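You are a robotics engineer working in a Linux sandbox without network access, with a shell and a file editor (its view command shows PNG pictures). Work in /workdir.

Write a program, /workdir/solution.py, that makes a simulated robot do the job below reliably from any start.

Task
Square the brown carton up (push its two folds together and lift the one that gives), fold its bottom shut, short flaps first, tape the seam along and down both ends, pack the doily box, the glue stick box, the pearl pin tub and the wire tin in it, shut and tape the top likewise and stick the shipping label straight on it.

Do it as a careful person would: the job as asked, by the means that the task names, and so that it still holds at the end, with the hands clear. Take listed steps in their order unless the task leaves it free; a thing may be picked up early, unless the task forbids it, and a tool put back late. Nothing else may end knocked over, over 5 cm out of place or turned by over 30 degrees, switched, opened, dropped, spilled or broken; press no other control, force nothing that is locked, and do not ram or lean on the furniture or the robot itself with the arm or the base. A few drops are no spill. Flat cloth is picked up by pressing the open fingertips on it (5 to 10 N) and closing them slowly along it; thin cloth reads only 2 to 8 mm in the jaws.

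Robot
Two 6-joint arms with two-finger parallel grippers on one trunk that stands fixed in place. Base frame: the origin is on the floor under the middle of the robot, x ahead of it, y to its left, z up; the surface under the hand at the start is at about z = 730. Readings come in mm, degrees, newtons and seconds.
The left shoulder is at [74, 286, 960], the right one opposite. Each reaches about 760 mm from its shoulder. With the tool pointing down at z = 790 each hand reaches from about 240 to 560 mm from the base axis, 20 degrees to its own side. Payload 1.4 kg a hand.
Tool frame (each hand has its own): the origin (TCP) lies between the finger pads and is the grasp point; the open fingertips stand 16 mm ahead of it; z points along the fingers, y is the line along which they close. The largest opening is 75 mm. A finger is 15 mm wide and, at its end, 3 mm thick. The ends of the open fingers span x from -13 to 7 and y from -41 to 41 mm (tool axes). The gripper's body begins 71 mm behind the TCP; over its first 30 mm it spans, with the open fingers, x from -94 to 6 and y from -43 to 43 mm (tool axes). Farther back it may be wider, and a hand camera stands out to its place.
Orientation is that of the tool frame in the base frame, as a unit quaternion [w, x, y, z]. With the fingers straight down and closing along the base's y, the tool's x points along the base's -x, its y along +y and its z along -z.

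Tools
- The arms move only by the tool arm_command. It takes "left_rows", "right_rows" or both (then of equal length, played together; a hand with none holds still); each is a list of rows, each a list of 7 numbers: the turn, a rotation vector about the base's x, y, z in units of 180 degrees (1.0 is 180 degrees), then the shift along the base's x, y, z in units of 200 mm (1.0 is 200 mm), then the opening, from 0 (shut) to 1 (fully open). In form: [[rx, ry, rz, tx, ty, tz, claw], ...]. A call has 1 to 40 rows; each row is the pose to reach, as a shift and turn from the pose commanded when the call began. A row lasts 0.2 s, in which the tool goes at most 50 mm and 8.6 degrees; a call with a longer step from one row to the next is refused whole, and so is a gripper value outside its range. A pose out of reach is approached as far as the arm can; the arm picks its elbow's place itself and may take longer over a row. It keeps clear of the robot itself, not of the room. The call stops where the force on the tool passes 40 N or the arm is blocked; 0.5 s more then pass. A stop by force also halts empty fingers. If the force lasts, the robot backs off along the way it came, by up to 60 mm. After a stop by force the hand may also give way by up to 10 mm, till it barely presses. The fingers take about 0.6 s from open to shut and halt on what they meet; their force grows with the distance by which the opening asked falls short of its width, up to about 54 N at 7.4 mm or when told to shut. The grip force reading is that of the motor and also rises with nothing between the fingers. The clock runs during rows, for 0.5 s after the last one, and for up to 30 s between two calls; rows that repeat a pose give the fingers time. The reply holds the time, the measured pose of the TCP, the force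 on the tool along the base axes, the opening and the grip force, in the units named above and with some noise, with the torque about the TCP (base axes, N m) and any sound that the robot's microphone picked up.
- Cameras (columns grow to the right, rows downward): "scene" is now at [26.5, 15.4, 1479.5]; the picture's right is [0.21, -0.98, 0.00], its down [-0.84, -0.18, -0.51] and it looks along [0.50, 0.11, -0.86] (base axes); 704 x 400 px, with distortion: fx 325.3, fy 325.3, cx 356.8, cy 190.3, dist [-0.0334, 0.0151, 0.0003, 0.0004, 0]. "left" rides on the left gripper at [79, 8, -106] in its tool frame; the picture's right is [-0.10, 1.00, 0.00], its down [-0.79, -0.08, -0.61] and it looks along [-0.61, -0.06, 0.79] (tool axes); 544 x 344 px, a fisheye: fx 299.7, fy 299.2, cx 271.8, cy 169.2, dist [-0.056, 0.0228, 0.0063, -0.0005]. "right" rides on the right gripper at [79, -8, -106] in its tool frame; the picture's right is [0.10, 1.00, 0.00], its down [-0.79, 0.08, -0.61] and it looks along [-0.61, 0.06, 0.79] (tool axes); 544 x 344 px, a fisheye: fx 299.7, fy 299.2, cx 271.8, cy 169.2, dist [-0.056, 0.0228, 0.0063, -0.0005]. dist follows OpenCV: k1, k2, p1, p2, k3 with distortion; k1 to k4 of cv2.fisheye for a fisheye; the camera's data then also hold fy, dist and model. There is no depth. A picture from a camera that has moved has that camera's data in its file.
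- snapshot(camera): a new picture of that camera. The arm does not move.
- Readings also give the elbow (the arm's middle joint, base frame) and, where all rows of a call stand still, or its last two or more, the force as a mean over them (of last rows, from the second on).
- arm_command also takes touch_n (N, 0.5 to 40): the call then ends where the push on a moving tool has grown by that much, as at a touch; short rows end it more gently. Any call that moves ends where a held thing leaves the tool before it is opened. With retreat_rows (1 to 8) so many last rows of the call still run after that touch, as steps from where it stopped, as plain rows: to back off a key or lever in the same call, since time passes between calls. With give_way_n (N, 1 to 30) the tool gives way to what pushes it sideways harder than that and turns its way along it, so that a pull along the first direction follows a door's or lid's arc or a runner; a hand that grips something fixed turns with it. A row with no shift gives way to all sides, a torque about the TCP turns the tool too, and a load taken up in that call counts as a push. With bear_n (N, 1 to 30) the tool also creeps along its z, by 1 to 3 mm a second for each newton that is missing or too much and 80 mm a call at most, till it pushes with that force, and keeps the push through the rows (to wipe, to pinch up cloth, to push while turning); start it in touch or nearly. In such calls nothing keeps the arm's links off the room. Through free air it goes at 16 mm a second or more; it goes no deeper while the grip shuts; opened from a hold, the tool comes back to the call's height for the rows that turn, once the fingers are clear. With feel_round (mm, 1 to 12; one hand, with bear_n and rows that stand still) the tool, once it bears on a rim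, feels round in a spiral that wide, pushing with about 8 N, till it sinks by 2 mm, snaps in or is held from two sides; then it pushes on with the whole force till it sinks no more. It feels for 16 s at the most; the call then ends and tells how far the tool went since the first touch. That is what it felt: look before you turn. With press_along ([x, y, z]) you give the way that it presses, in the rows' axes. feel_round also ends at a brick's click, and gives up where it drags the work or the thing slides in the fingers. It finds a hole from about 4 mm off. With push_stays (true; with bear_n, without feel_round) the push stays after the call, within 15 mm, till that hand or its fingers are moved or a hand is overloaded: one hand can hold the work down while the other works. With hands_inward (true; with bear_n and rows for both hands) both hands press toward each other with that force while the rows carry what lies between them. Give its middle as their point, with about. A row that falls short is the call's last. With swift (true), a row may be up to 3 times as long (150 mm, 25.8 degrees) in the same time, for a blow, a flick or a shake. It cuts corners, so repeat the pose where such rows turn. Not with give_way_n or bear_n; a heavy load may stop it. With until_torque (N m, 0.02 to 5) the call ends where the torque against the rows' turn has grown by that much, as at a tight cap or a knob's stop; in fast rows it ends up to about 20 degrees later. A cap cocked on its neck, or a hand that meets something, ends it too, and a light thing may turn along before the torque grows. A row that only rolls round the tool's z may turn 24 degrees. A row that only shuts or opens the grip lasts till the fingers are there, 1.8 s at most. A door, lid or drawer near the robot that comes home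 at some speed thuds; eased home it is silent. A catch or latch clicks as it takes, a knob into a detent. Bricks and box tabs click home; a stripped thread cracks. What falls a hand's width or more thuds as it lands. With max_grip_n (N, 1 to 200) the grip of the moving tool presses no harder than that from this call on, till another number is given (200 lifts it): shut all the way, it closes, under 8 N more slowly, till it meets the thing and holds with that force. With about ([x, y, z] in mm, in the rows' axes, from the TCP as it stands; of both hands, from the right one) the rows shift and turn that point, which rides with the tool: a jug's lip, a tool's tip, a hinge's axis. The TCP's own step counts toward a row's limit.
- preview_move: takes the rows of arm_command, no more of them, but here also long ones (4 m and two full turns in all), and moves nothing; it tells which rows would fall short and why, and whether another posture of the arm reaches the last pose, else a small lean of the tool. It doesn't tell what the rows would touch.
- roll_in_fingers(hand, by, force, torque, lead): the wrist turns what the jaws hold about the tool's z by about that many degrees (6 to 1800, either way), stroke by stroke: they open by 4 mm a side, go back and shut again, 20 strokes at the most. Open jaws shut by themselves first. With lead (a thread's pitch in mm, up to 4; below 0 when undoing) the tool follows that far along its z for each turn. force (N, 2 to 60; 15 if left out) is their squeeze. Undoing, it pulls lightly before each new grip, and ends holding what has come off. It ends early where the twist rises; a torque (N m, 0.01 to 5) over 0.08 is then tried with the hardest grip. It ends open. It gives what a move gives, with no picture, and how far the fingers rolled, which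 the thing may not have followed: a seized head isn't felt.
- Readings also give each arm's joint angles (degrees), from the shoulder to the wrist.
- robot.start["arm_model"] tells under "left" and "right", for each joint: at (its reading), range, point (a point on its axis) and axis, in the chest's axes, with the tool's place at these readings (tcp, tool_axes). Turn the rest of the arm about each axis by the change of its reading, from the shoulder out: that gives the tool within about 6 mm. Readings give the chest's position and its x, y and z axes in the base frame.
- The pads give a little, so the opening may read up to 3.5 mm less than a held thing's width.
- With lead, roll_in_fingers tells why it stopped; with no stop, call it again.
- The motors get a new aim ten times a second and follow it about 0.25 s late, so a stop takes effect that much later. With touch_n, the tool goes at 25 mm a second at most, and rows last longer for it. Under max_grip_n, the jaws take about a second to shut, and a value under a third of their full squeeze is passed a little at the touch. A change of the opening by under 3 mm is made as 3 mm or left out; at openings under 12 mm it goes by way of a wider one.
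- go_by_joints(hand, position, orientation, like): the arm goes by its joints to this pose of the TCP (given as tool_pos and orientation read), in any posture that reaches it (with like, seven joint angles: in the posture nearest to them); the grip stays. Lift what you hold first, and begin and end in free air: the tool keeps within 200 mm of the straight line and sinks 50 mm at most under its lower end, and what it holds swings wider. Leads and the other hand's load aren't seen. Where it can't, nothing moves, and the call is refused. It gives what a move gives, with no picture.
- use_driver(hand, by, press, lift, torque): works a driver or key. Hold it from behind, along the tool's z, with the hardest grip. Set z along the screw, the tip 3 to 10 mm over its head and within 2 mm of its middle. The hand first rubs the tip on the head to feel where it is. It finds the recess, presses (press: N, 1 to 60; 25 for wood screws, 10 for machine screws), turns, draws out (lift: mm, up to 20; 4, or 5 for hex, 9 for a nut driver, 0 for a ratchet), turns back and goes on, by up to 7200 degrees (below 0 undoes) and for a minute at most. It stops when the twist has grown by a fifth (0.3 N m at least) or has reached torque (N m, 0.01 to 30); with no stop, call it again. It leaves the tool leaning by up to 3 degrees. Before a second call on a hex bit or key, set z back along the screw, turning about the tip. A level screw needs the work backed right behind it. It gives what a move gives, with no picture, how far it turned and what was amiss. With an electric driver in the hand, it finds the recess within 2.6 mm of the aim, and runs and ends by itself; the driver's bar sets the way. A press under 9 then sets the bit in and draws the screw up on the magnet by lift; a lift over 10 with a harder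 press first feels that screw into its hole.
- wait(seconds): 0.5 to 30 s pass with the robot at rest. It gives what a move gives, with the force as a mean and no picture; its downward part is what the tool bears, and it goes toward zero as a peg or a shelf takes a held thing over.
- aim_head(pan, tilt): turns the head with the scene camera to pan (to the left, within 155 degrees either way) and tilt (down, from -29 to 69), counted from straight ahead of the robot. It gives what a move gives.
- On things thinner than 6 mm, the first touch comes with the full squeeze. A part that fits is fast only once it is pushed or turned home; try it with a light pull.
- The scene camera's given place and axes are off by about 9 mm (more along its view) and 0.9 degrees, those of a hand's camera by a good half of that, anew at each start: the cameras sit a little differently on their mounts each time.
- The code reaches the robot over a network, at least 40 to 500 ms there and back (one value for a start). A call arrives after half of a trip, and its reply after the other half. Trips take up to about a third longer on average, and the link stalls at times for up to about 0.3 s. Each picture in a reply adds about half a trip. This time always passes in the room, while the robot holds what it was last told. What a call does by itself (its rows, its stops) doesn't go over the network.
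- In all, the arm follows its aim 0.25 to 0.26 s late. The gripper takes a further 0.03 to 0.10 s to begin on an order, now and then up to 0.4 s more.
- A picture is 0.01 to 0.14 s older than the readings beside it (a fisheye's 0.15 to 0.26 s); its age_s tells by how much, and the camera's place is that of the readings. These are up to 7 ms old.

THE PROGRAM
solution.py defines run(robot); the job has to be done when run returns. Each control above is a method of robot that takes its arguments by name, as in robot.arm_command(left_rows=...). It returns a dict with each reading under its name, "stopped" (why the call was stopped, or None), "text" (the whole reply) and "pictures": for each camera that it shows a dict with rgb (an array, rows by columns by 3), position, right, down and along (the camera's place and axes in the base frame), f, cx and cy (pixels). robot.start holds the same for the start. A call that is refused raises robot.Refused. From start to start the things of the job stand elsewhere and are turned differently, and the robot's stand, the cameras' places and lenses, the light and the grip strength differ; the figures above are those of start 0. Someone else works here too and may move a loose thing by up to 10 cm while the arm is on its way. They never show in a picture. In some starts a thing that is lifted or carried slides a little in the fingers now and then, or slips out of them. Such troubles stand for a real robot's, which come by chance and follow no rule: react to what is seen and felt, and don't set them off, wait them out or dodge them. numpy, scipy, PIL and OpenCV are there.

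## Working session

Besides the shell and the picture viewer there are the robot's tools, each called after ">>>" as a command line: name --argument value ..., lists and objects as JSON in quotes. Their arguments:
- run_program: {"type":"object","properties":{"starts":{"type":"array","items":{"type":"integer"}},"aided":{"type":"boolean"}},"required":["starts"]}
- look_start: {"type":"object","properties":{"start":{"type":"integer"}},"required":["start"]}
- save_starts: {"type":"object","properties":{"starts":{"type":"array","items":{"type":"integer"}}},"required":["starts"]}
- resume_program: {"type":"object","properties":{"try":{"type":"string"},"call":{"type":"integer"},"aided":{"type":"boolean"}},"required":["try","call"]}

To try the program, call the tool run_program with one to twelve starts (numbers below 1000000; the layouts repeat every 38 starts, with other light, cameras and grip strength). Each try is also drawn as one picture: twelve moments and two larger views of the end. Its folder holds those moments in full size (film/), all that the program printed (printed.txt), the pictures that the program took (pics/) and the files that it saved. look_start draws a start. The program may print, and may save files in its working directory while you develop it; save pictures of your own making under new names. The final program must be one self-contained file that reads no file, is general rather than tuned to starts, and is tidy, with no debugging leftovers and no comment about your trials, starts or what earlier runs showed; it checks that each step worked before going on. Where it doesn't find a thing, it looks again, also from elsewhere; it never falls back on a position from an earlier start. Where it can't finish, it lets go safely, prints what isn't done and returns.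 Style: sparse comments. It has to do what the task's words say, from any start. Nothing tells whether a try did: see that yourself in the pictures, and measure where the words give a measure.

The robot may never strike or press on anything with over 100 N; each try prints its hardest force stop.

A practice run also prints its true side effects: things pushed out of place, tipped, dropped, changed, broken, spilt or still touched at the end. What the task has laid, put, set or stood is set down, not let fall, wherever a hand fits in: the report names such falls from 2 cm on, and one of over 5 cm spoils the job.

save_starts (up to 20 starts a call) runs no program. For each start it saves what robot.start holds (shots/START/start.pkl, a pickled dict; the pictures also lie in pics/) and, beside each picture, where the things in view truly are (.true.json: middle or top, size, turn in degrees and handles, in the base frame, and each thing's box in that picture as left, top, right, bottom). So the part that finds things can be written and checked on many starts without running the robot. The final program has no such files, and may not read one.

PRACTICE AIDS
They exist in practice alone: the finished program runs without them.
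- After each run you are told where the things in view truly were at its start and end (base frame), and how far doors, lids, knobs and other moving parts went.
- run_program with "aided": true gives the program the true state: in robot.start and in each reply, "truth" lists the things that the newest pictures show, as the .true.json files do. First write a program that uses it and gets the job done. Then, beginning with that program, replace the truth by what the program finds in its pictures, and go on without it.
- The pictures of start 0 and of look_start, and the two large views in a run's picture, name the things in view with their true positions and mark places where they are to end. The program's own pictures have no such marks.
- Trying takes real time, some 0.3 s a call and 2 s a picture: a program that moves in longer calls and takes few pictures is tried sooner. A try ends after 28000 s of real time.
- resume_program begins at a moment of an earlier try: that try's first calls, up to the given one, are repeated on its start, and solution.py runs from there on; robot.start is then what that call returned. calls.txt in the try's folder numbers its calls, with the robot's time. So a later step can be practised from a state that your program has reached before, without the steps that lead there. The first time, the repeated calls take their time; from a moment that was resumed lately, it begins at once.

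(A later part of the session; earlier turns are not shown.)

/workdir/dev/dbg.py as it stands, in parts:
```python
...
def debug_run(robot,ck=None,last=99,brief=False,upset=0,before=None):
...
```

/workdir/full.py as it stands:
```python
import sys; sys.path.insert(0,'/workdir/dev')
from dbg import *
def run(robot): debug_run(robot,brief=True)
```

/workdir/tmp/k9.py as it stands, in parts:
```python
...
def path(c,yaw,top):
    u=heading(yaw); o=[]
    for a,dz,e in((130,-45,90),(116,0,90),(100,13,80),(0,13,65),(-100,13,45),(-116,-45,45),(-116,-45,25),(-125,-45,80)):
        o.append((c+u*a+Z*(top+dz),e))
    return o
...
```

```bash
cd /workdir; cat > solution.py <<'E'
import sys; sys.path.insert(0,'/workdir/dev')
from dbg import *
def run(robot): debug_run(robot,'111_21/11',last=12)
E
```

```text
(no output)
```

>>> resume_program --try "111_start21" --call 474 --aided true

```text
start 21: the program ran to its end; ended at 1151 s after 128 calls; force stops 1, the hardest at 50 N; side effects: kit tape gun on the floor; picture: runs/114_start21/film.png
truly, at the start (base frame, mm): brown carton middle [339.0, -26.0, 732.0], turned -79.0 degrees; doily box middle [356.0, 159.0, 746.0], turned -53.0 degrees; brown carton inside top [300.0, -34.0, 803.0], turned -79.0 degrees; glue stick box middle [365.0, 272.0, 741.0], turned -28.0 degrees; pearl pin tub middle [614.0, -276.0, 747.0], turned -138.0 degrees; wire tin middle [708.0, -323.0, 743.0], turned -36.0 degrees; shipping label middle [514.0, 308.0, 805.0], turned -90.0 degrees; brown carton left top flap middle [409.0, 18.0, 738.0], turned to 0.0 degrees (shut 90.0, open 0.0); brown carton left wall middle [333.0, 3.0, 738.0], turned to 2.0 degrees (shut 90.0, open 0.0); brown carton front top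 flap middle [419.0, -11.0, 732.0], turned to 0.0 degrees (shut 90.0, open 0.0); label feeder middle [540.0, 308.0, 767.0], turned -90.0 degrees; brown carton left bottom flap middle [257.0, -12.0, 738.0], turned to 0.0 degrees (shut 90.0, open 0.0); brown carton front bottom flap middle [259.0, -42.0, 732.0], turned to 0.0 degrees (shut 90.0, open 0.0); teal tape gun middle [471.0, -450.0, 759.0], turned 21.0 degrees; brown carton right bottom flap middle [295.0, -208.0, 734.0], turned to -0.0 degrees (shut 90.0, open 0.0); brown carton back top flap middle [446.0, -148.0, 741.0], turned to 0.0 degrees (shut 90.0, open 0.0)
truly, at the end (base frame, mm): brown carton middle [503.0, -63.0, 772.0], turned -58.0 degrees; doily box middle [313.0, 219.0, 746.0], turned -34.0 degrees; glue stick box middle [484.0, -97.0, 756.0], turned -57.0 degrees; pearl pin tub middle [473.0, -63.0, 783.0], turned 113.0 degrees; wire tin middle [451.0, -247.0, 743.0], turned -61.0 degrees; shipping label middle [514.0, 308.0, 805.0], turned -90.0 degrees; doily ruffle middle [249.0, 539.0, 769.0], turned 31.0 degrees; doily ruffle middle [167.0, 523.0, 769.0], turned -16.0 degrees; ribbon bow middle [355.0, 559.0, 762.0], turned 101.0 degrees; doily ruffle middle [233.0, 623.0, 769.0], turned -110.0 degrees; pick board middle [241.0, 581.0, 743.0], turned -79.0 degrees; doily ruffle middle [151.0, 607.0, 769.0], turned -157.0 degrees; doily ruffle middle [316.0, 639.0, 769.0], turned -63.0 degrees; brown carton back top flap middle [416.0, -111.0, 916.0], turned to -19.4 degrees (shut 90.0, open 0.0); brown carton back wall middle [393.0, -126.0, 840.0], turned to 87.9 degrees (shut 90.0, open 0.0); label feeder middle [540.0, 308.0, 767.0], turned -90.0 degrees
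truly, parts that move: brown carton left top flap turns from 90 (shut) to 0 (open) degrees: 0 at the start, -1.4 to 23.4 on the way, 9.8 at the end; brown carton left wall turns from 90 (shut) to 0 (open) degrees: 2 at the start, 2 to 92.6 on the way, 92.1 at the end; brown carton front top flap turns from 90 (shut) to 0 (open) degrees: 0 at the start, -5.2 to 7.6 on the way, -1.2 at the end; brown carton left bottom flap turns from 90 (shut) to 0 (open) degrees: 0 at the start, -5.2 to 97.8 on the way, 88.5 at the end; brown carton front bottom flap turns from 90 (shut) to 0 (open) degrees: 0 at the start, -0.3 to 90.5 on the way, 64.1 at the end; brown carton right bottom flap turns from 90 (shut) to 0 (open) degrees: -0 at the start, -0 to 162 on the way, 88.8 at the end; brown carton back top flap turns from 90 (shut) to 0 (open) degrees: 0 at the start, -20 to 19.3 on the way, -19.4 at the end; brown carton back bottom flap turns from 90 (shut) to 0 (open) degrees: 0.1 at the start, 0 to 90.1 on the way, 51.3 at the end
! #580 Upset stopped in row 32 (left hand): the arm was blocked (arm near the other arm); the commanded pose is now the mea go:322<carry:328
  #583 withdraw:38<attempt:18  L [ 328.2  -77.  1010.9] F[-0.5  1.2 -0.9] o12.0 R [ 505.9  -96.7 1017.2] F[-3.6  0.1 -2.5] o12.0   {'left hand out of reach, approached as far as the arm can': 'row 5 (row 5: the arm would meet the other arm; short by 8.0 mm and 0.0 degrees)', 'stops so far': '3, the hardest at 50 N'}
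  #588 go:322<carry:328  L [340.9 -68.6 967.2] F[ 1.6 -2.2  0.6] o0.0 R [505.2 -83.2 969.9] F[2.7 0.5 1.7] o0.0  stopped in row 32 (left hand): the arm was blocked (arm near the other arm); the commanded pose is now the measured one {'left hand out of reach, approached as far as the arm can': 'row 32 (row 32: the arm would meet the other arm; short by 10.0 mm and 1.0 degrees)', 'right hand out of reach, approached as far as the arm can': 'row 32 (row 32: the arm would meet the other arm; short by 9.0 mm and 1.0 degrees)', 'stops so far': '4, the hardest at 50 N'}
!! #588 Upset stopped in row 32 (left hand): the arm was blocked (arm near the other arm); the commanded pose is now the mea go:322<carry:328
  #591 withdraw:38<attempt:18  L [ 331.5  -70.6 1013. ] F[-0.6  3.1 -1.9] o12.0 R [ 500.6 -100.8 1018.4] F[-4.3 -1.1 -1.8] o12.0   {'left hand out of reach, approached as far as the arm can': 'row 5 (row 5: the arm would meet the other arm; short by 7.0 mm and 0.0 degrees)', 'stops so far': '4, the hardest at 50 N'}
  #596 go:322<carry:328  L [338.7 -70.1 967.3] F[ 0.8 -2.2  0.2] o0.0 R [508.3 -82.8 968.8] F[1.1 0.7 0.2] o0.0  stopped in row 32 (left hand): the arm was blocked (arm near the other arm); the commanded pose is now the measured one {'left hand out of reach, approached as far as the arm can': 'row 32 (row 32: the arm would meet the other arm; short by 9.0 mm and 1.0 degrees)', 'right hand out of reach, approached as far as the arm can': 'row 32 (row 32: the arm would meet the other arm; short by 8.0 mm and 1.0 degrees)', 'stops so far': '5, the hardest at 50 N'}
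!! #596 Upset stopped in row 32 (left hand): the arm was blocked (arm near the other arm); the commanded pose is now the mea go:322<carry:328
!! #602 Stuck stopped in row 32 (left hand): the arm was blocked (arm near the other arm); the commanded pose is now the mea attempt:19
STUCK in 11 folding the top shut c[503, -63, 772] y-58 t62 bbf=51 btf=-19 fbf=64 lbf=88 ltf=10 lw=92 rbf=89 rtf=51 | glue 21,38,26 y1 t28 | pearl -13,46,53 y-9 t28
```

```bash
cd /workdir; cp full.py solution.py
```

```text
(no output)
```

>>> run_program --starts '[21,24,5,6,12,13]' --aided true

```text
start 21: the program ran to its end; ended at 1064 s after 559 calls; force stops 0; side effects: none; picture: runs/115_start21/film.png
truly, at the start (base frame, mm): brown carton middle [339.0, -26.0, 732.0], turned -79.0 degrees; doily box middle [356.0, 159.0, 746.0], turned -53.0 degrees; brown carton inside top [300.0, -34.0, 803.0], turned -79.0 degrees; glue stick box middle [365.0, 272.0, 741.0], turned -28.0 degrees; pearl pin tub middle [614.0, -276.0, 747.0], turned -138.0 degrees; wire tin middle [708.0, -323.0, 743.0], turned -36.0 degrees; shipping label middle [514.0, 308.0, 805.0], turned -90.0 degrees; brown carton left top flap middle [409.0, 18.0, 738.0], turned to 0.0 degrees (shut 90.0, open 0.0); brown carton left wall middle [333.0, 3.0, 738.0], turned to 2.0 degrees (shut 90.0, open 0.0); brown carton front top flap middle [419.0, -11.0, 732.0], turned to 0.0 degrees (shut 90.0, open 0.0); label feeder middle [540.0, 308.0, 767.0], turned -90.0 degrees; brown carton left bottom flap middle [257.0, -12.0, 738.0], turned to 0.0 degrees (shut 90.0, open 0.0); brown carton front bottom flap middle [259.0, -42.0, 732.0], turned to 0.0 degrees (shut 90.0, open 0.0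); teal tape gun middle [471.0, -450.0, 759.0], turned 21.0 degrees; brown carton right bottom flap middle [295.0, -208.0, 734.0], turned to -0.0 degrees (shut 90.0, open 0.0); brown carton back top flap middle [446.0, -148.0, 741.0], turned to 0.0 degrees (shut 90.0, open 0.0)
truly, at the end (base frame, mm): brown carton middle [474.0, -4.0, 777.0], turned -49.0 degrees; shipping label middle [403.0, -64.0, 825.0], turned -135.0 degrees; doily ruffle middle [249.0, 539.0, 769.0], turned 31.0 degrees; doily ruffle middle [167.0, 523.0, 769.0], turned -16.0 degrees; ribbon bow middle [355.0, 559.0, 762.0], turned 101.0 degrees; doily ruffle middle [233.0, 623.0, 769.0], turned -110.0 degrees; pick board middle [241.0, 581.0, 743.0], turned -79.0 degrees; doily ruffle middle [316.0, 639.0, 769.0], turned -63.0 degrees; doily ruffle middle [151.0, 607.0, 769.0], turned -157.0 degrees; teal tape gun middle [482.0, -454.0, 759.0], turned 24.0 degrees; label feeder middle [540.0, 308.0, 767.0], turned -90.0 degrees; brown carton back wall middle [371.0, -104.0, 777.0], turned to 92.7 degrees (shut 90.0, open 0.0); brown carton back top flap middle [398.0, -80.0, 823.0], turned to 90.2 degrees (shut 90.0, open 0.0); brown carton right top flap middle [465.0, -105.0, 819.0], turned to 90.6 degrees (shut 90.0, open 0.0); brown carton right wall middle [490.0, -131.0, 777.0], turned to 87.3 degrees (shut 90.0, open 0.0)
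truly, parts that move: brown carton left top flap turns from 90 (shut) to 0 (open) degrees: 0 at the start, -5.3 to 98.3 on the way, 89.9 at the end; brown carton left wall turns from 90 (shut) to 0 (open) degrees: 2 at the start, 2 to 135 on the way, 87.3 at the end; brown carton front top flap turns from 90 (shut) to 0 (open) degrees: 0 at the start, -1.4 to 90.4 on the way, 90.2 at the end; brown carton left bottom flap turns from 90 (shut) to 0 (open) degrees: 0 at the start, -5.2 to 97.2 on the way, 89.7 at the end; brown carton front bottom flap turns from 90 (shut) to 0 (open) degrees: 0 at the start, -0.3 to 90.4 on the way, 90 at the end; brown carton right bottom flap turns from 90 (shut) to 0 (open) degrees: -0 at the start, -0 to 158.8 on the way, 89.7 at the end; brown carton back top flap turns from 90 (shut) to 0 (open) degrees: 0 at the start, -1.3 to 90.4 on the way, 90.2 at the end; brown carton back bottom flap turns from 90 (shut) to 0 (open) degrees: 0 at the start, -1.3 to 90.3 on the way, 90 at the end
!! #72 Upset the doily box has moved confirm:122<take:55
@293 taped [1.0, 1.0, 1.0] 0.3s
@507 taped [1.0, 1.0, 1.0] 0.3s
  ~ label 2.726310968399048 0.9727608494921515
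== done call 559 t1063 c[474, -4, 777] y-49 t90 bbf=90 btf=90 fbf=90 ftf=90 lbf=90 ltf=90 lw=87 rbf=90 rtf=91 | doily -13,-10,23 y5 t0 | glue 7,51,18 y4 t0 | pearl 7,-3,57 y-29 t0 | wire -54,-9,52 y-73 t0 | shipping -5,-21,95 y-86 t0

start 24: the program ran to its end; ended at 1021 s after 537 calls; force stops 0; side effects: none; picture: runs/115_start24/film.png
truly, at the start (base frame, mm): brown carton middle [342.0, -72.0, 732.0], turned -60.0 degrees; doily box middle [477.0, 101.0, 746.0], turned -173.0 degrees; brown carton inside top [308.0, -92.0, 803.0], turned -60.0 degrees; glue stick box middle [312.0, 208.0, 741.0], turned 116.0 degrees; pearl pin tub middle [567.0, -272.0, 747.0], turned -71.0 degrees; wire tin middle [630.0, -340.0, 743.0], turned -62.0 degrees; shipping label middle [488.0, 291.0, 805.0], turned -117.0 degrees; brown carton left top flap middle [394.0, -8.0, 738.0], turned to 0.0 degrees (shut 90.0, open 0.0); brown carton left wall middle [327.0, -46.0, 738.0], turned to 2.0 degrees (shut 90.0, open 0.0); brown carton front top flap middle [413.0, -32.0, 732.0], turned to 0.0 degrees (shut 90.0, open 0.0); brown carton left bottom flap middle [260.0, -84.0, 738.0], turned to 0.0 degrees (shut 90.0, open 0.0); label feeder middle [511.0, 280.0, 767.0], turned -117.0 degrees; brown carton front bottom flap middle [271.0, -112.0, 732.0], turned to 0.0 degrees (shut 90.0, open 0.0); teal tape gun middle [444.0, -456.0, 759.0], turned 17.0 degrees; brown carton right bottom flap middle [359.0, -258.0, 734.0], turned to -0.0 degrees (shut 90.0, open 0.0); brown carton back bottom flap middle [341.0, -234.0, 741.0], turned to 0.0 degrees (shut 90.0, open 0.0)
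truly, at the end (base frame, mm): shipping label middle [405.0, -68.0, 825.0], turned -141.0 degrees; doily ruffle middle [214.0, 504.0, 769.0], turned 31.0 degrees; ribbon bow middle [320.0, 524.0, 762.0], turned 101.0 degrees; doily ruffle middle [132.0, 488.0, 769.0], turned -16.0 degrees; doily ruffle middle [280.0, 604.0, 769.0], turned -63.0 degrees; doily ruffle middle [198.0, 588.0, 769.0], turned -110.0 degrees; pick board middle [206.0, 546.0, 743.0], turned -79.0 degrees; teal tape gun middle [441.0, -458.0, 759.0], turned 18.0 degrees; label feeder middle [511.0, 280.0, 767.0], turned -117.0 degrees; brown carton back wall middle [368.0, -104.0, 777.0], turned to 92.7 degrees (shut 90.0, open 0.0); brown carton back top flap middle [396.0, -82.0, 823.0], turned to 90.1 degrees (shut 90.0, open 0.0); brown carton right top flap middle [462.0, -111.0, 819.0], turned to 90.5 degrees (shut 90.0, open 0.0); brown carton right wall middle [485.0, -138.0, 777.0], turned to 87.3 degrees (shut 90.0, open 0.0)
truly, parts that move: brown carton left top flap turns from 90 (shut) to 0 (open) degrees: 0 at the start, -5.4 to 96.3 on the way, 89.9 at the end; brown carton left wall turns from 90 (shut) to 0 (open) degrees: 2 at the start, 2 to 135 on the way, 87.3 at the end; brown carton front top flap turns from 90 (shut) to 0 (open) degrees: 0 at the start, -1.3 to 90.4 on the way, 90.2 at the end; brown carton left bottom flap turns from 90 (shut) to 0 (open) degrees: 0 at the start, -4.7 to 96.8 on the way, 89.7 at the end; brown carton front bottom flap turns from 90 (shut) to 0 (open) degrees: 0 at the start, 0 to 90.5 on the way, 90 at the end; brown carton right bottom flap turns from 90 (shut) to 0 (open) degrees: -0 at the start, -0 to 170.7 on the way, 89.7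 at the end; brown carton back bottom flap turns from 90 (shut) to 0 (open) degrees: 0 at the start, -1.4 to 90.3 on the way, 90 at the end; brown carton back wall turns from 90 (shut) to 0 (open) degrees: 178 at the start, 45 to 178 on the way, 92.7 at the end
@269 taped [1.0, 1.0, 1.0] 0.3s
@483 taped [1.0, 1.0, 1.0] 0.3s
  ~ label 1.1691393852233887 0.9825138504155124
== done call 537 t1021 c[477, -11, 777] y-52 t90 bbf=90 btf=90 fbf=90 ftf=90 lbf=90 ltf=90 lw=87 rbf=90 rtf=90 | doily -19,-7,23 y6 t0 | glue -18,49,18 y8 t0 | pearl 4,-0,56 y23 t0 | wire -55,-7,52 y-80 t0 | shipping -3,-20,95 y-89 t0

start 5: the program ran to its end; ended at 1106 s after 561 calls; force stops 0; side effects: none; picture: runs/115_start5/film.png
truly, at the start (base frame, mm): brown carton middle [319.0, -80.0, 732.0], turned -51.0 degrees; doily box middle [430.0, 112.0, 746.0], turned -31.0 degrees; brown carton inside top [289.0, -105.0, 803.0], turned -51.0 degrees; glue stick box middle [284.0, 119.0, 741.0], turned -145.0 degrees; pearl pin tub middle [593.0, -295.0, 747.0], turned -167.0 degrees; wire tin middle [653.0, -371.0, 743.0], turned -29.0 degrees; shipping label middle [567.0, 284.0, 805.0], turned -113.0 degrees; brown carton left top flap middle [361.0, -8.0, 738.0], turned to 0.0 degrees (shut 90.0, open 0.0); brown carton front top flap middle [383.0, -29.0, 732.0], turned to 0.0 degrees (shut 90.0, open 0.0); brown carton left wall middle [301.0, -57.0, 738.0], turned to 2.0 degrees (shut 90.0, open 0.0); teal tape gun middle [436.0, -485.0, 759.0], turned 21.0 degrees; brown carton left bottom flap middle [240.0, -105.0, 738.0], turned to 0.0 degrees (shut 90.0, open 0.0); brown carton front bottom flap middle [256.0, -131.0, 732.0], turned to 0.0 degrees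 (shut 90.0, open 0.0); brown carton back top flap middle [471.0, -137.0, 741.0], turned to 0.0 degrees (shut 90.0, open 0.0); brown carton back wall middle [408.0, -189.0, 741.0], turned to 178.0 degrees (shut 90.0, open 0.0); label feeder middle [591.0, 274.0, 767.0], turned -113.0 degrees
truly, at the end (base frame, mm): brown carton middle [476.0, -13.0, 777.0], turned -54.0 degrees; shipping label middle [402.0, -67.0, 825.0], turned -142.0 degrees; doily ruffle middle [214.0, 504.0, 769.0], turned 31.0 degrees; ribbon bow middle [320.0, 524.0, 762.0], turned 101.0 degrees; doily ruffle middle [132.0, 488.0, 769.0], turned -16.0 degrees; doily ruffle middle [280.0, 604.0, 769.0], turned -63.0 degrees; doily ruffle middle [198.0, 588.0, 769.0], turned -110.0 degrees; teal tape gun middle [434.0, -486.0, 759.0], turned 21.0 degrees; pick board middle [206.0, 546.0, 743.0], turned -79.0 degrees; label feeder middle [591.0, 274.0, 767.0], turned -113.0 degrees; brown carton back wall middle [364.0, -103.0, 777.0], turned to 92.7 degrees (shut 90.0, open 0.0); brown carton back top flap middle [393.0, -82.0, 823.0], turned to 90.1 degrees (shut 90.0, open 0.0); brown carton right top flap middle [458.0, -112.0, 819.0], turned to 89.8 degrees (shut 90.0, open 0.0); brown carton right wall middle [480.0, -140.0, 777.0], turned to 87.3 degrees (shut 90.0, open 0.0); brown carton left wall middle [360.0, 24.0, 777.0], turned to 87.3 degrees (shut 90.0, open 0.0)
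truly, parts that move: brown carton left top flap turns from 90 (shut) to 0 (open) degrees: 0 at the start, -5.2 to 95.4 on the way, 89.8 at the end; brown carton front top flap turns from 90 (shut) to 0 (open) degrees: 0 at the start, -1.5 to 90.3 on the way, 90.2 at the end; brown carton left wall turns from 90 (shut) to 0 (open) degrees: 2 at the start, 2 to 135 on the way, 87.3 at the end; brown carton left bottom flap turns from 90 (shut) to 0 (open) degrees: 0 at the start, -5.1 to 97.1 on the way, 89.7 at the end; brown carton front bottom flap turns from 90 (shut) to 0 (open) degrees: 0 at the start, -0.1 to 90.4 on the way, 90 at the end; brown carton back top flap turns from 90 (shut) to 0 (open) degrees: 0 at the start, -2.3 to 90.4 on the way, 90.1 at the end; brown carton back wall turns from 90 (shut) to 0 (open) degrees: 178 at the start, 45 to 178 on the way, 92.7 at the end; brown carton right bottom flap turns from 90 (shut) to 0 (open) degrees: -0 at the start, -0 to 158.5 on the way, 89.7 at the end
@279 taped [1.0, 1.0, 1.0] 0.3s
  #316 stow:176<pack:235 {'touch_n': 8} L [386.2  22.  765.6] F[ 0.4 -1.8  4.3] o39.2   {'the left forearm leant on something, up to 5 N': ''}
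  #317 stow:180<pack:235 {'max_grip_n': 200} L [387.6  20.5 764.8] F[-2.1  1.3  1.7] o48.5   {'the left forearm leant on something, up to 5 N': ''}
@491 taped [1.0, 1.0, 1.0] 0.3s
  ~ label 1.3803540468215942 1.0039242843951985
== done call 561 t1106 c[476, -13, 777] y-54 t90 bbf=90 btf=90 fbf=90 ftf=90 lbf=90 ltf=90 lw=87 rbf=90 rtf=90 | doily -18,-6,23 y7 t0 | glue -14,52,18 y9 t0 | pearl 6,4,56 y-55 t0 | wire -53,-6,52 y-45 t0 | shipping -3,-20,95 y-88 t0

start 6: the program ran to its end; ended at 1273 s after 625 calls; force stops 0; side effects: none; picture: runs/115_start6/film.png
truly, at the start (base frame, mm): brown carton middle [428.0, -118.0, 732.0], turned -79.0 degrees; doily box middle [341.0, 159.0, 746.0], turned 22.0 degrees; brown carton inside top [389.0, -125.0, 803.0], turned -79.0 degrees; glue stick box middle [407.0, 292.0, 741.0], turned -25.0 degrees; pearl pin tub middle [703.0, -320.0, 747.0], turned -118.0 degrees; wire tin middle [748.0, -397.0, 743.0], turned -61.0 degrees; shipping label middle [580.0, 295.0, 805.0], turned -113.0 degrees; brown carton back bottom flap middle [375.0, -271.0, 741.0], turned to 0.0 degrees (shut 90.0, open 0.0); brown carton back wall middle [455.0, -255.0, 741.0], turned to 178.0 degrees (shut 90.0, open 0.0); brown carton back top flap middle [535.0, -239.0, 741.0], turned to 0.0 degrees (shut 90.0, open 0.0); brown carton front bottom flap middle [348.0, -134.0, 732.0], turned to 0.0 degrees (shut 90.0, open 0.0); brown carton left bottom flap middle [346.0, -103.0, 738.0], turned to 0.0 degrees (shut 90.0, open 0.0); brown carton left wall middle [422.0, -88.0, 738.0], turned to 2.0 degrees (shut 90.0, open 0.0); teal tape gun middle [497.0, -482.0, 759.0], turned 16.0 degrees; brown carton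 front top flap middle [507.0, -102.0, 732.0], turned to 0.0 degrees (shut 90.0, open 0.0); brown carton left top flap middle [498.0, -73.0, 738.0], turned to 0.0 degrees (shut 90.0, open 0.0)
truly, at the end (base frame, mm): brown carton middle [483.0, -20.0, 777.0], turned -53.0 degrees; shipping label middle [415.0, -77.0, 826.0], turned -140.0 degrees; doily ruffle middle [285.0, 504.0, 769.0], turned 31.0 degrees; doily ruffle middle [202.0, 488.0, 769.0], turned -16.0 degrees; ribbon bow middle [390.0, 524.0, 762.0], turned 101.0 degrees; doily ruffle middle [268.0, 588.0, 769.0], turned -110.0 degrees; doily ruffle middle [186.0, 572.0, 769.0], turned -157.0 degrees; pick board middle [277.0, 546.0, 743.0], turned -79.0 degrees; doily ruffle middle [351.0, 604.0, 769.0], turned -63.0 degrees; teal tape gun middle [496.0, -483.0, 759.0], turned 17.0 degrees; brown carton back wall middle [373.0, -112.0, 777.0], turned to 92.7 degrees (shut 90.0, open 0.0); brown carton back top flap middle [401.0, -90.0, 823.0], turned to 90.2 degrees (shut 90.0, open 0.0); brown carton right top flap middle [467.0, -119.0, 818.0], turned to 91.3 degrees (shut 90.0, open 0.0); label feeder middle [604.0, 285.0, 767.0], turned -114.0 degrees; brown carton right wall middle [490.0, -147.0, 777.0], turned to 87.3 degrees (shut 90.0, open 0.0)
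truly, parts that move: brown carton back bottom flap turns from 90 (shut) to 0 (open) degrees: 0 at the start, -1.2 to 90.3 on the way, 90 at the end; brown carton back wall turns from 90 (shut) to 0 (open) degrees: 178 at the start, 45 to 178 on the way, 92.7 at the end; brown carton back top flap turns from 90 (shut) to 0 (open) degrees: 0 at the start, -1.4 to 90.4 on the way, 90.2 at the end; brown carton front bottom flap turns from 90 (shut) to 0 (open) degrees: 0 at the start, 0 to 90.5 on the way, 90 at the end; brown carton left bottom flap turns from 90 (shut) to 0 (open) degrees: 0 at the start, -5.1 to 98.1 on the way, 89.7 at the end; brown carton left wall turns from 90 (shut) to 0 (open) degrees: 2 at the start, 2 to 135 on the way, 87.3 at the end; brown carton front top flap turns from 90 (shut) to 0 (open) degrees: 0 at the start, -2.5 to 90.3 on the way, 90.2 at the end; brown carton left top flap turns from 90 (shut) to 0 (open) degrees: 0 at the start, -5.1 to 95.8 on the way, 89.9 at the end
@269 taped [1.0, 1.0, 1.0] 0.3s
  #439 HEARD thud tape:179<tape_seam:190
  #439 tape:179<tape_seam:190  R [ 590.9 -244.3 1061.6] F[-0.3 -0.4 -0.1] o0.0  stopped in row 24 (right hand): the held thing left the tool; the commanded pose is now the measured one 
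!! #439 Upset stopped in row 24 (right hand): the held thing left the tool; the commanded pose is now the measured one tape:179<tape_seam:190
@571 taped [1.0, 1.0, 1.0] 0.3s
  ~ label 1.7714698314666748 1.0237188365650969
== done call 625 t1273 c[483, -20, 777] y-53 t90 bbf=90 btf=90 fbf=90 ftf=90 lbf=90 ltf=90 lw=87 rbf=90 rtf=91 | doily -16,-5,23 y7 t3 | glue 3,55,18 y7 t0 | pearl 11,1,54 y-25 t3 | wire -46,-6,53 y-75 t3 | shipping 1,-17,96 y-87 t0

start 12: the program ran to its end; ended at 1120 s after 547 calls; force stops 0; side effects: none; picture: runs/115_start12/film.png
truly, at the start (base frame, mm): brown carton middle [352.0, -94.0, 732.0], turned -71.0 degrees; doily box middle [457.0, 192.0, 746.0], turned 98.0 degrees; brown carton inside top [315.0, -108.0, 803.0], turned -71.0 degrees; glue stick box middle [370.0, 343.0, 741.0], turned -96.0 degrees; pearl pin tub middle [611.0, -205.0, 747.0], turned -66.0 degrees; wire tin middle [634.0, -303.0, 743.0], turned -72.0 degrees; shipping label middle [537.0, 329.0, 805.0], turned -108.0 degrees; brown carton left top flap middle [415.0, -41.0, 738.0], turned to 0.0 degrees (shut 90.0, open 0.0); teal tape gun middle [435.0, -413.0, 759.0], turned 18.0 degrees; label feeder middle [562.0, 321.0, 767.0], turned -108.0 degrees; brown carton left wall middle [342.0, -66.0, 738.0], turned to 2.0 degrees (shut 90.0, open 0.0); brown carton front top flap middle [429.0, -68.0, 732.0], turned to 0.0 degrees (shut 90.0, open 0.0); brown carton back bottom flap middle [321.0, -253.0, 741.0], turned to 0.0 degrees (shut 90.0, open 0.0); brown carton left bottom flap middle [269.0, -92.0, 738.0], turned to 0.0 degrees (shut 90.0, open 0.0); brown carton front bottom flap middle [275.0, -121.0, 732.0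], turned to 0.0 degrees (shut 90.0, open 0.0); brown carton back wall middle [398.0, -227.0, 741.0], turned to 178.0 degrees (shut 90.0, open 0.0)
truly, at the end (base frame, mm): brown carton middle [477.0, -11.0, 777.0], turned -53.0 degrees; shipping label middle [403.0, -66.0, 826.0], turned -142.0 degrees; doily ruffle middle [214.0, 574.0, 769.0], turned 31.0 degrees; ribbon bow middle [320.0, 595.0, 762.0], turned 101.0 degrees; doily ruffle middle [132.0, 558.0, 769.0], turned -16.0 degrees; teal tape gun middle [435.0, -415.0, 759.0], turned 18.0 degrees; doily ruffle middle [198.0, 659.0, 769.0], turned -110.0 degrees; pick board middle [206.0, 617.0, 743.0], turned -79.0 degrees; doily ruffle middle [280.0, 675.0, 769.0], turned -63.0 degrees; label feeder middle [562.0, 321.0, 767.0], turned -108.0 degrees; brown carton back wall middle [366.0, -102.0, 777.0], turned to 92.7 degrees (shut 90.0, open 0.0); brown carton back top flap middle [395.0, -80.0, 823.0], turned to 90.1 degrees (shut 90.0, open 0.0); brown carton right top flap middle [460.0, -110.0, 819.0], turned to 89.9 degrees (shut 90.0, open 0.0); brown carton right wall middle [483.0, -138.0, 777.0], turned to 87.3 degrees (shut 90.0, open 0.0); brown carton left wall middle [360.0, 25.0, 777.0], turned to 87.3 degrees (shut 90.0, open 0.0)
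truly, parts that move: brown carton left top flap turns from 90 (shut) to 0 (open) degrees: 0 at the start, -5.2 to 96 on the way, 89.9 at the end; brown carton left wall turns from 90 (shut) to 0 (open) degrees: 2 at the start, 2 to 135 on the way, 87.3 at the end; brown carton front top flap turns from 90 (shut) to 0 (open) degrees: 0 at the start, -1.3 to 90.3 on the way, 90.2 at the end; brown carton back bottom flap turns from 90 (shut) to 0 (open) degrees: 0 at the start, -1.4 to 90.3 on the way, 90 at the end; brown carton left bottom flap turns from 90 (shut) to 0 (open) degrees: 0 at the start, -4.9 to 95.7 on the way, 89.7 at the end; brown carton front bottom flap turns from 90 (shut) to 0 (open) degrees: 0 at the start, 0 to 90.4 on the way, 90 at the end; brown carton back wall turns from 90 (shut) to 0 (open) degrees: 178 at the start, 45 to 178 on the way, 92.7 at the end; brown carton back top flap turns from 90 (shut) to 0 (open) degrees: 0 at the start, -1.4 to 90.4 on the way, 90.1 at the end
!! #184 Upset the wire tin has moved confirm:122<take:55
@285 taped [1.0, 1.0, 1.0] 0.3s
@497 taped [1.0, 1.0, 1.0] 0.3s
  ~ label 0.0 0.9991920590951062
== done call 547 t1119 c[477, -11, 777] y-53 t90 bbf=90 btf=90 fbf=90 ftf=90 lbf=90 ltf=90 lw=87 rbf=90 rtf=90 | doily -18,-4,23 y8 t0 | glue -14,54,18 y9 t0 | pearl 2,4,56 y81 t0 | wire -52,-2,52 y2 t0 | shipping -4,-21,96 y-89 t0

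start 13: the program ran to its end; ended at 1283 s after 624 calls; force stops 0; side effects: none; picture: runs/115_start13/film.png
truly, at the start (base frame, mm): brown carton middle [412.0, -67.0, 732.0], turned -62.0 degrees; doily box middle [299.0, 249.0, 746.0], turned -45.0 degrees; brown carton inside top [377.0, -85.0, 803.0], turned -62.0 degrees; glue stick box middle [485.0, 130.0, 741.0], turned -23.0 degrees; pearl pin tub middle [684.0, -189.0, 747.0], turned -91.0 degrees; wire tin middle [700.0, -291.0, 743.0], turned -65.0 degrees; shipping label middle [604.0, 332.0, 805.0], turned -95.0 degrees; doily ruffle middle [285.0, 574.0, 769.0], turned 31.0 degrees; ribbon bow middle [390.0, 595.0, 762.0], turned 101.0 degrees; doily ruffle middle [202.0, 558.0, 769.0], turned -16.0 degrees; brown carton back bottom flap middle [404.0, -228.0, 741.0], turned to 0.0 degrees (shut 90.0, open 0.0); doily ruffle middle [268.0, 659.0, 769.0], turned -110.0 degrees; doily ruffle middle [351.0, 675.0, 769.0], turned -63.0 degrees; brown carton front bottom flap middle [340.0, -104.0, 732.0], turned to 0.0 degrees (shut 90.0, open 0.0); brown carton left bottom flap middle [329.0, -76.0, 738.0], turned to 0.0 degrees (shut 90.0, open 0.0); pick board middle [277.0, 617.0, 743.0], turned -79.0 degrees
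truly, at the end (base frame, mm): brown carton middle [472.0, -10.0, 777.0], turned -53.0 degrees; shipping label middle [401.0, -67.0, 826.0], turned -140.0 degrees; doily ruffle middle [285.0, 574.0, 769.0], turned 31.0 degrees; doily ruffle middle [202.0, 558.0, 769.0], turned -16.0 degrees; ribbon bow middle [390.0, 595.0, 762.0], turned 101.0 degrees; doily ruffle middle [268.0, 659.0, 769.0], turned -110.0 degrees; doily ruffle middle [186.0, 643.0, 769.0], turned -157.0 degrees; pick board middle [277.0, 617.0, 743.0], turned -79.0 degrees; teal tape gun middle [499.0, -397.0, 759.0], turned 22.0 degrees; doily ruffle middle [351.0, 675.0, 769.0], turned -63.0 degrees; brown carton back wall middle [362.0, -102.0, 777.0], turned to 92.6 degrees (shut 90.0, open 0.0); brown carton back top flap middle [390.0, -80.0, 823.0], turned to 90.1 degrees (shut 90.0, open 0.0); brown carton right top flap middle [456.0, -109.0, 817.0], turned to 93.8 degrees (shut 90.0, open 0.0); brown carton right wall middle [479.0, -137.0, 777.0], turned to 87.4 degrees (shut 90.0, open 0.0); label feeder middle [630.0, 330.0, 767.0], turned -95.0 degrees; brown carton left wall middle [355.0, 25.0, 777.0], turned to 87.4 degrees (shut 90.0, open 0.0)
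truly, parts that move: brown carton back bottom flap turns from 90 (shut) to 0 (open) degrees: 0 at the start, -2.5 to 90.4 on the way, 90 at the end; brown carton front bottom flap turns from 90 (shut) to 0 (open) degrees: 0 at the start, -0.9 to 90.5 on the way, 90 at the end; brown carton left bottom flap turns from 90 (shut) to 0 (open) degrees: 0 at the start, -4.6 to 96.9 on the way, 89.7 at the end; brown carton left top flap turns from 90 (shut) to 0 (open) degrees: 0 at the start, -5.3 to 95.9 on the way, 89.9 at the end; brown carton left wall turns from 90 (shut) to 0 (open) degrees: 2 at the start, 2 to 135 on the way, 87.4 at the end; brown carton front top flap turns from 90 (shut) to 0 (open) degrees: 0 at the start, -3.3 to 90.3 on the way, 90.2 at the end; brown carton back top flap turns from 90 (shut) to 0 (open) degrees: 0 at the start, -2.6 to 90.5 on the way, 90.1 at the end; brown carton back wall turns from 90 (shut) to 0 (open) degrees: 178 at the start, 45 to 178 on the way, 92.6 at the end
!! #72 Upset the glue stick box has moved confirm:122<take:55
@296 taped [0.96, 0.56, 0.67] 0.3s
!! #296 Upset the tape doesn't run along the whole seam and down both ends tape_seam:194<attempt:15
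@359 taped [1.0, 1.0, 1.0] 0.3s
  #483 crease_right:258<shut:272 {'max_grip_n': 200} R [ 498.2 -122.4  798.1] F[-1.7 -0.8  1.3] o19.4  stopped in row 5 (right hand): the held thing left the tool; the commanded pose is now the measured one 
@572 taped [1.0, 1.0, 1.0] 0.3s
  ~ label 0.7742201685905457 1.0030009233610342
== done call 624 t1282 c[472, -10, 777] y-53 t90 bbf=90 btf=90 fbf=90 ftf=90 lbf=90 ltf=90 lw=87 rbf=90 rtf=94 | doily -18,-2,23 y11 t0 | glue -16,59,18 y9 t0 | pearl 5,8,56 y44 t0 | wire -52,-5,52 y65 t0 | shipping -0,-19,96 y-87 t0
```

```bash
cd /workdir; cat dev/vision.py dev/eyes.py
```

```text
from room import *


def carton(centre, R, skew=90.0, upper=(0, 0, 0, 0), lower=(0, 0, 0, 0)):
    """The panels as (middle, half sides). R: length, width, tube axis; flaps: left, right, near, far."""
    u, v, w = R.T
    side = tilted(u, v, skew)
    out = tilted(u, v, skew - 90)
    walls = ((-u * LENGTH / 2, -out, side, WIDTH, SHORT_HEIGHT), (u * LENGTH / 2, out, side, WIDTH, SHORT_HEIGHT),
             (-side * WIDTH / 2, -v, u, LENGTH, HEIGHT), (side * WIDTH / 2, v, u, LENGTH, HEIGHT))
    panels = []
    for k, (at, normal, along, length, height) in enumerate(walls):
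        middle = centre + at + normal * BOARD / 2
        panels.append([middle, along * (length / 2 + 0.7), w * (height / 2 + 2.5), normal * BOARD / 2])
        for end, angles in ((w, upper), (-w, lower)):
            d = tilted(end, -normal, angles[k])
            panels.append([middle + end * height / 2 + d * (FLAP + 2.5) / 2, along * (length / 2 - 2.8),
                           d * (FLAP - 2.5) / 2, tilted(normal, end, angles[k]) * BOARD / 2])
    return np.array(panels)


def lying(c, yaw, skew):
    """The tube on its front wall, whose middle is at c."""
    u, v = axes(yaw)
    return carton(c + Z * BOARD + tilted(u, Z, skew) * WIDTH / 2, np.column_stack([u, Z, -v]), skew)


def upright(c, yaw, skew, level, flaps):
    """The carton with its upper hinges at this level."""
    lower = [0 if level == TALL else 90] * 4
    return carton(c + Z * (level - HEIGHT / 2), turn(Z, yaw), skew, flaps, lower)


def tipped(c, yaw, skew):
    """The carton on a long wall, with its shut end away from the robot."""
    u, v = axes(yaw)
    return carton(c + Z * (WIDTH / 2 + BOARD), np.column_stack([u, Z, -v]), skew, lower=[90] * 4)


def corners(panels):
    signs = np.array([(1, a, b, c) for a in (-1, 1) for b in (-1, 1) for c in (-1, 1)])
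    return (signs @ panels).reshape(-1, 3)


def chroma(rgb):
    level = np.log(np.asarray(rgb, np.float32) + 6)
    return np.stack([level[..., 0] - level[..., 1], level[..., 2] - level[..., 1]], -1)


def hits(solids, origin, rays):
    """Distance along each ray to each box (inf for a miss)."""
    inverse = np.linalg.inv(solids[:, 1:])
    o = np.einsum('kj,kji->ki', origin - solids[:, 0], inverse)
    d = np.einsum('nj,kji->nki', rays, inverse) + 1e-12
    a, b = (-1 - o) / d, (1 - o) / d
    enter, leave = np.minimum(a, b).max(2), np.maximum(a, b).min(2)
    return np.where((enter < leave) & (enter > 0), enter, np.inf)


def outline(cam, solids, spacing):
    """Points on the outline of the boxes: their box, place on it, pixel and outward normal."""
    index, local, along = [], [], []
    for k, solid in enumerate(solids):
        for axis in range(3):
            count = int(2 * np.linalg.norm(solid[1 + axis]) / spacing)
            for a, b in ((-1, -1), (-1, 1), (1, -1), (1, 1)):
                for t in (np.arange(count) + 0.5) / max(count, 1) * 2 - 1:
                    index.append(k)
                    local.append([1, *np.roll([t, a, b], axis)])
                    along.append(unit(solid[1 + axis]))
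    index, local = np.array(index), np.array(local)
    pts = np.einsum('ni,nij->nj', local, solids[index])
    px = cam.project(pts)
    tangent = cam.project(pts + np.array(along)) - px
    normal = tangent[:, ::-1] * [1, -1] / (np.linalg.norm(tangent, axis=1)[:, None] + 1e-9)
    size = vec(*cam.rgb.shape[1::-1])
    seen = ((pts - cam.p) @ cam.R[:, 2] > 30) & (px > 4).all(1) & (px < size - 5).all(1)
    index, local, px, normal = index[seen], local[seen], px[seen], normal[seen]
    if not len(px):
        return index, local, px, normal
    free = {s: np.all([np.isinf(hits(solids, cam.p, cam.rays(px + normal * s * d))).all(1) for d in (0.05, 3)], 0) for s in (1, -1)}
    keep = free[1] ^ free[-1]
    return index[keep], local[keep], px[keep], (normal * np.where(free[1], 1, -1)[:, None])[keep]


def find_edges(cam, px, normal, reach):
    """How far along each normal the thing's colour gives way to the table's, and whether it does."""
    d = np.arange(-reach - 4, reach + 4.01, 0.5)
    at = (px[:, None] + normal[:, None] * d[:, None]).astype(np.float32)
    f = cv2.remap(cam.warmth, at[..., 0], at[..., 1], cv2.INTER_LINEAR, borderValue=0.5)
    total = np.cumsum(np.clip(f, -0.1, 1.1), 1)
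    n = f.shape[1] - 16
    inside, outside = (total[:, 5:5 + n] - total[:, 0:n]) / 5, (total[:, 15:15 + n] - total[:, 10:10 + n]) / 5
    score = np.where((inside > 0.68) & (outside < 0.28), inside - outside + 1 - 0.3 * np.abs(d[8:-8]) / reach, 0)
    best = score.argmax(1)
    rows = np.arange(len(px))
    window = f[rows[:, None], best[:, None] + np.arange(1, 16)]
    hi, lo = inside[rows, best][:, None], outside[rows, best][:, None]
    share = np.clip((window - lo) / np.maximum(hi - lo, 0.1), 0, 1)
    return d[best + 8] + (share.sum(1) - 7.5) * 0.5, score[rows, best] > 0


def fit(cams, model, x, prior, reaches=(24, 12, 6, 3, 3), spacing=8.0):
    """model(x) gives the boxes and each camera's pose; prior(x) further residuals. Returns x and the share of good edges."""
    x = np.array(x, float)

    def place(x):
        solids, poses = model(x)
        for cam, (p, R) in zip(cams, poses):
            cam.p, cam.R = p, R
        return solids

    for reach in reaches:
        solids, marks, count = place(x), [], 0
        for cam in cams:
            index, local, px, normal = outline(cam, solids, spacing)
            count += len(px)
            if len(px):
                d, ok = find_edges(cam, px, normal, reach)
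                marks.append((cam, index[ok], local[ok], (px + normal * d[:, None])[ok], normal[ok]))

        def residual(x):
            solids = place(x)
            return np.concatenate([((cam.project(np.einsum('ni,nij->nj', local, solids[index])) - px) * normal).sum(1)
                                   for cam, index, local, px, normal in marks] + [prior(x)])

        r = residual(x)
        n = len(r) - len(prior(x))
        J = np.column_stack([(residual(x + 0.01 * e) - r) / 0.01 for e in np.eye(len(x))])
        step = np.zeros(len(x))
        for scale in np.geomspace(reach, max(0.6, reach / 6), 6):
            w = np.ones(len(r))
            w[:n] = 0.25 / (1 + ((r + J @ step)[:n] / scale) ** 2) ** 2
            step = -np.linalg.solve(J.T @ (J * w[:, None]) + 1e-9 * np.eye(len(x)), J.T @ (r * w))
        x += step
    r = residual(x)[:n]
    fit.last = marks, r, np.linalg.inv(J.T @ (J * w[:, None]) + 1e-9 * np.eye(len(x)))
    return x, np.sum(np.abs(r) < 1.5) / max(count, 1)
from shapes import *

AHEAD = (0, 60)
ARM_SPREAD = vec(1.2, 0.6, 1, 3, 2, 2, 9, 9, 4, 0.5, 0.5, 1)
LENS_SPREAD = {'scene': vec(9, 9, 12, 0.9, 0.9, 0.9), 'left': vec(5, 5, 6, 0.5, 0.5, 0.5), 'right': vec(5, 5, 6, 0.5, 0.5, 0.5)}
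POSTURES = {
    'left': ((350, 140, 890, 20, -25, -40), (260, -90, 870, 10, 10, -45), (250, -90, 950, -5, 5, -20),
             (300, 90, 850, -60, 30, 0), (370, -120, 850, -80, 50, -10), (380, 140, 870, -80, 25, -15),
             (410, 30, 870, -85, -20, 40), (380, 20, 860, -65, 55, 30)),
    'right': ((360, -110, 850, 35, 55, 25), (330, -210, 880, 30, 10, 25), (260, 150, 920, -45, 35, 45),
              (280, 20, 920, -20, -15, 40), (250, -30, 970, -40, -15, 5), (285, -230, 940, -45, 15, 45),
              (400, -50, 860, -30, 50, 0), (330, -240, 940, 40, 0, -45))}
LEAST_WORTH = {GUN: 0.5, UPTURNED_GUN: 0.38}
OPEN, SPRUNG, SHUT = (0, 0, 0, 0), (90, 90, 50, 50), (90, 90, 90, 90)


def place(x):
    return vec(x[0], x[1], TABLE), float(x[2])


def apart(a, b, period=360):
    """Between two places: the distance and the turn."""
    return vec(np.linalg.norm((a[0] - b[0])[:2]), abs(wrap(a[1] - b[1], period)))


class Eyes:
    def __init__(self, rig):
        self.rig = rig
        self.head = None
        self.tints = {}
        self.places, self.lies, self.doubted = {}, {}, {}
        self.bare = self.extent = np.ones(GRID.shape[:2], bool)
        self.backdrop = False  # where the head's usual picture is brown without the carton

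    def view(self, name):
        cam = self.rig.snap(name)
        if name not in self.tints:
            self.tints[name] = table_tint([cam])
        return View(cam, self.tints[name], self.backdrop if name == 'scene' and self.head == AHEAD else False)

    def look(self, way=AHEAD):
        if way != self.head:
            self.head = way
            self.rig.state = self.rig.robot.aim_head(pan=float(way[0]), tilt=float(way[1]))
        return self.view('scene')

    def on_table(self, points):
        return (room_in(~self.extent)[cells(points)] < 25) & (points[..., 0] > 130)

    def blocks(self, *but):
        return np.vstack([prisms(self.lies.get(name, name), *at) for name, at in self.places.items() if name not in but])

    def map_table(self, view):
        """Finds where the table is bare and how far it extends."""
        bare = cv2.morphologyEx((view.plan(view.table) > 0.5).astype(np.uint8), cv2.MORPH_OPEN, np.ones((3, 3)))
        _, patch = cv2.connectedComponents(bare)
        middle = np.bincount(patch[(np.abs(GRID[..., :2] - (450, -50)) < (170, 350)).all(2) & (bare > 0)])
        self.bare = np.isin(patch, np.flatnonzero(middle > 150))
        hull = cv2.convexHull(cv2.findNonZero(self.bare.astype(np.uint8)))
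        self.extent = cv2.fillConvexPoly(np.zeros_like(bare), hull, 1) > 0

    def find_poster(self, view):
        """The largest pale patch on the table; its long near edge is the poster's foot."""
        brown = cv2.dilate((view.share('card') > 0.3).astype(np.uint8), np.ones((3, 3)))
        own = cv2.convexHull(view.cam.project(footprint(prisms(FLAT, *self.places[FLAT]) + (0, 0, 0, 50, 50, 0, 0))).astype(np.int32))
        self.backdrop = cv2.fillConvexPoly(brown, own, 0) > 0
        pale = view.plan((view.light > 0.8 * view.level) & ~view.table & (np.linalg.norm(view.tint, axis=2) < 0.36)) > 0.5
        pale = cv2.morphologyEx((pale & (room_in(self.extent) > 8)).astype(np.uint8), cv2.MORPH_OPEN, np.ones((3, 3)))
        count, patch, stats, _ = cv2.connectedComponentsWithStats(pale)
        if count > 1 and stats[1:, 4].max() * CELL ** 2 > 15000:
            pts = GRID[patch == 1 + stats[1:, 4].argmax()]
            depth = {yaw: pts @ heading(yaw) - np.percentile(pts @ heading(yaw), 1) for yaw in range(-55, 56)}
            yaw = max(depth, key=lambda yaw: np.sum(np.abs(depth[yaw]) < 8))
            u, v = axes(yaw)
            foot = pts[np.abs(depth[yaw] - 6) < 10]
            self.places[POSTER] = u * (foot @ u).min() + v * ((foot @ v).min() + (foot @ v).max()) / 2 + Z * TABLE, yaw

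    def note(self, view, name):
        """Looks for a thing in a picture and keeps its place and the way it lies."""
        best = 0.0
        for lie in (name, *FALLEN.get(name, ())):
            worth, x = view.locate(lie, self.on_table)
            if best < 0.25 and worth - LEAST_WORTH.get(lie, 0.62) > best:
                best, self.places[name], self.lies[name] = worth - LEAST_WORTH.get(lie, 0.62), place(x), lie
        return best > 0

    def survey(self, names):
        view = self.look()
        self.map_table(view)
        for name in names:
            if name == POSTER:
                self.find_poster(view)
            elif not self.note(view, name):
                self.find(name)

    def find(self, name):
        """With the head first, then with the hands' cameras from above."""
        for way in (AHEAD, (30, 55), (-30, 55)):
            if self.note(self.look(way), name):
                return self.places[name]
        for h, side in (('left', 1), ('right', -1))[::1 if name in (DOILIES, GLUE, LABEL) else -1]:
            for x, y, yaw, pitch in ((420, 280, 0, 5), (470, 130, -20, 0), (330, 300, 0, -25)):
                self.rig.follow({h: [(*self.rig.eased(h, vec(x, y * side, 1030), down(yaw * side, pitch)), 75)]}, step=45)
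                if found := self.note(self.view(h), name):
                    break
            self.rig.home(h)
            if found:
                return self.places[name]
        raise Stuck(f"the {name} can't be found")

    def confirm(self, h, name, trust=0.6):
        """Checks with a hand's camera that a thing is still at its place, and corrects that a little."""
        view = self.view(h)
        c, yaw = self.places[name]
        x = view.refine(self.lies[name], [vec(*c[:2], yaw)])
        right, wrong, area = view.cover(placed(self.lies[name], x)[:2 if name == LABEL else None])
        shift, turned = apart(place(x), (c, yaw))
        if right < 0.12 * area or wrong > (0.3 if self.lies[name] == name else 0.6) * right or shift > 16 or turned > 10:
            before, self.doubted[name] = self.doubted.get(name), (c, yaw)
            if before and max(apart(before, (c, yaw), 180)) < 6:  # the head has since seen it there again
                return c, yaw
            raise Upset(f'the {name} has moved')
        self.places[name] = place(vec(*c[:2], yaw) * (1 - trust) + x * trust)
        return self.places[name]

    def calibrate(self):
        """Pictures of the flat carton from many postures tell where the hands and cameras truly are."""
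        rig = self.rig
        c, yaw = self.find(FLAT)
        cams = [self.look(way).cam for way in ((-25, 55), (20, 66), AHEAD)]
        shift = np.clip(c + 70 * heading(yaw) - (380, -80, TABLE), (-5, -70, 0), (50, 60, 0))
        for h in HANDS:
            own = []
            for posture in POSTURES[h]:
                with suppress(Short):
                    rig.move(h, *rig.eased(h, posture[:3] + shift, down(*posture[3:]), 4), 75, step=45, spin=8)
                own.append(rig.snap(h))
            rig.home(h)
            self.tints[h] = table_tint(own)
            cams += [View(cam, self.tints[h]).cam for cam in own]
        if max(apart(self.find(FLAT), (c, yaw))) > 4:
            raise Upset('the carton has moved')
        self.solve(cams, c, yaw)

    def solve(self, cams, c, yaw):
        rig = self.rig
        names = ('scene', *HANDS)
        spread = np.concatenate([vec(30, 30, 10), *(LENS_SPREAD[n] for n in names), ARM_SPREAD, ARM_SPREAD])

        def split(x):
            return dict(zip(names, x[3:21].reshape(3, 6))), dict(zip(HANDS, x[21:].reshape(2, 12)))

        def model(x):
            lens, arm = split(x)
            return (lying(c + vec(*x[:2], 0), yaw + x[2], 2.1),
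                    [rig.viewpoint(cam, lens[cam.name], arm.get(cam.name)) for cam in cams])

        x, share = fit(cams, model, np.zeros(45), lambda x: x / spread, (80, 55, 35, 20, 12, 6, 3, 3))
        if share < 0.25:
            raise Upset("the pictures of the carton don't agree")
        rig.lens_error, arm = split(x)
        for h in HANDS:
            rig.kin[h].error = arm[h]
            rig.aim[h] = rig.kin[h].true(*rig.order[h])
        return x, share

    def carton(self, shape, guesses, loose=(), view=None):
        """Fits shape(c, yaw, skew, further values) to the head's picture.

        guesses: (c, yaw, skew) to begin from; loose: the further values as they are expected.
        Returns c, yaw, skew, these values and how well the outline agrees (0 to 1).
        """
        view = view or self.look()

        def model(x):
            return [('card', corners(shape(*place(x), x[3], *([x[4:]] if len(loose) else []))))]

        def cost(x):
            return np.sum((x[4:] - loose) ** 2) / 60 + 50 * max(0, 2 - x[3])

        starts = [vec(*c[:2], yaw, skew, *loose) for c, yaw, skew in guesses]
        x = view.match(model, starts, (8, 8, 5, 6) + (0,) * len(loose), cost)
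        if len(loose):
            x = view.match(model, [x], (2, 2, 1, 2) + (8,) * len(loose), cost)
        pts = model(x)[0][1]
        right, wrong, area = view.inside('card', pts)
        middle = pts.mean(0)
        spill = view.inside('card', middle + (pts - middle) * 1.15)[0] - right
        there = right > 0.25 * area and self.on_table(middle)
        return *place(x), x[3], x[4:], 1 - (wrong + spill) / (0.2 * area) if there else 0.0

    def expect(self, shape, c, yaw, skew, slack=12):
        """Checks, with the hands already near, that the carton is still at its place."""
        view = self.look()
        x = view.match(lambda x: [('card', corners(shape(*place(x), skew)))], [vec(*c[:2], yaw)], (6, 6, 3),
                       lambda x: 2 * np.hypot(*(x[:2] - c[:2])) + 2 * abs(x[2] - yaw))
        if (apart(place(x), (c, yaw)) > vec(slack, slack / 1.5)).any():
            raise Upset('the carton has moved')
        return x
```

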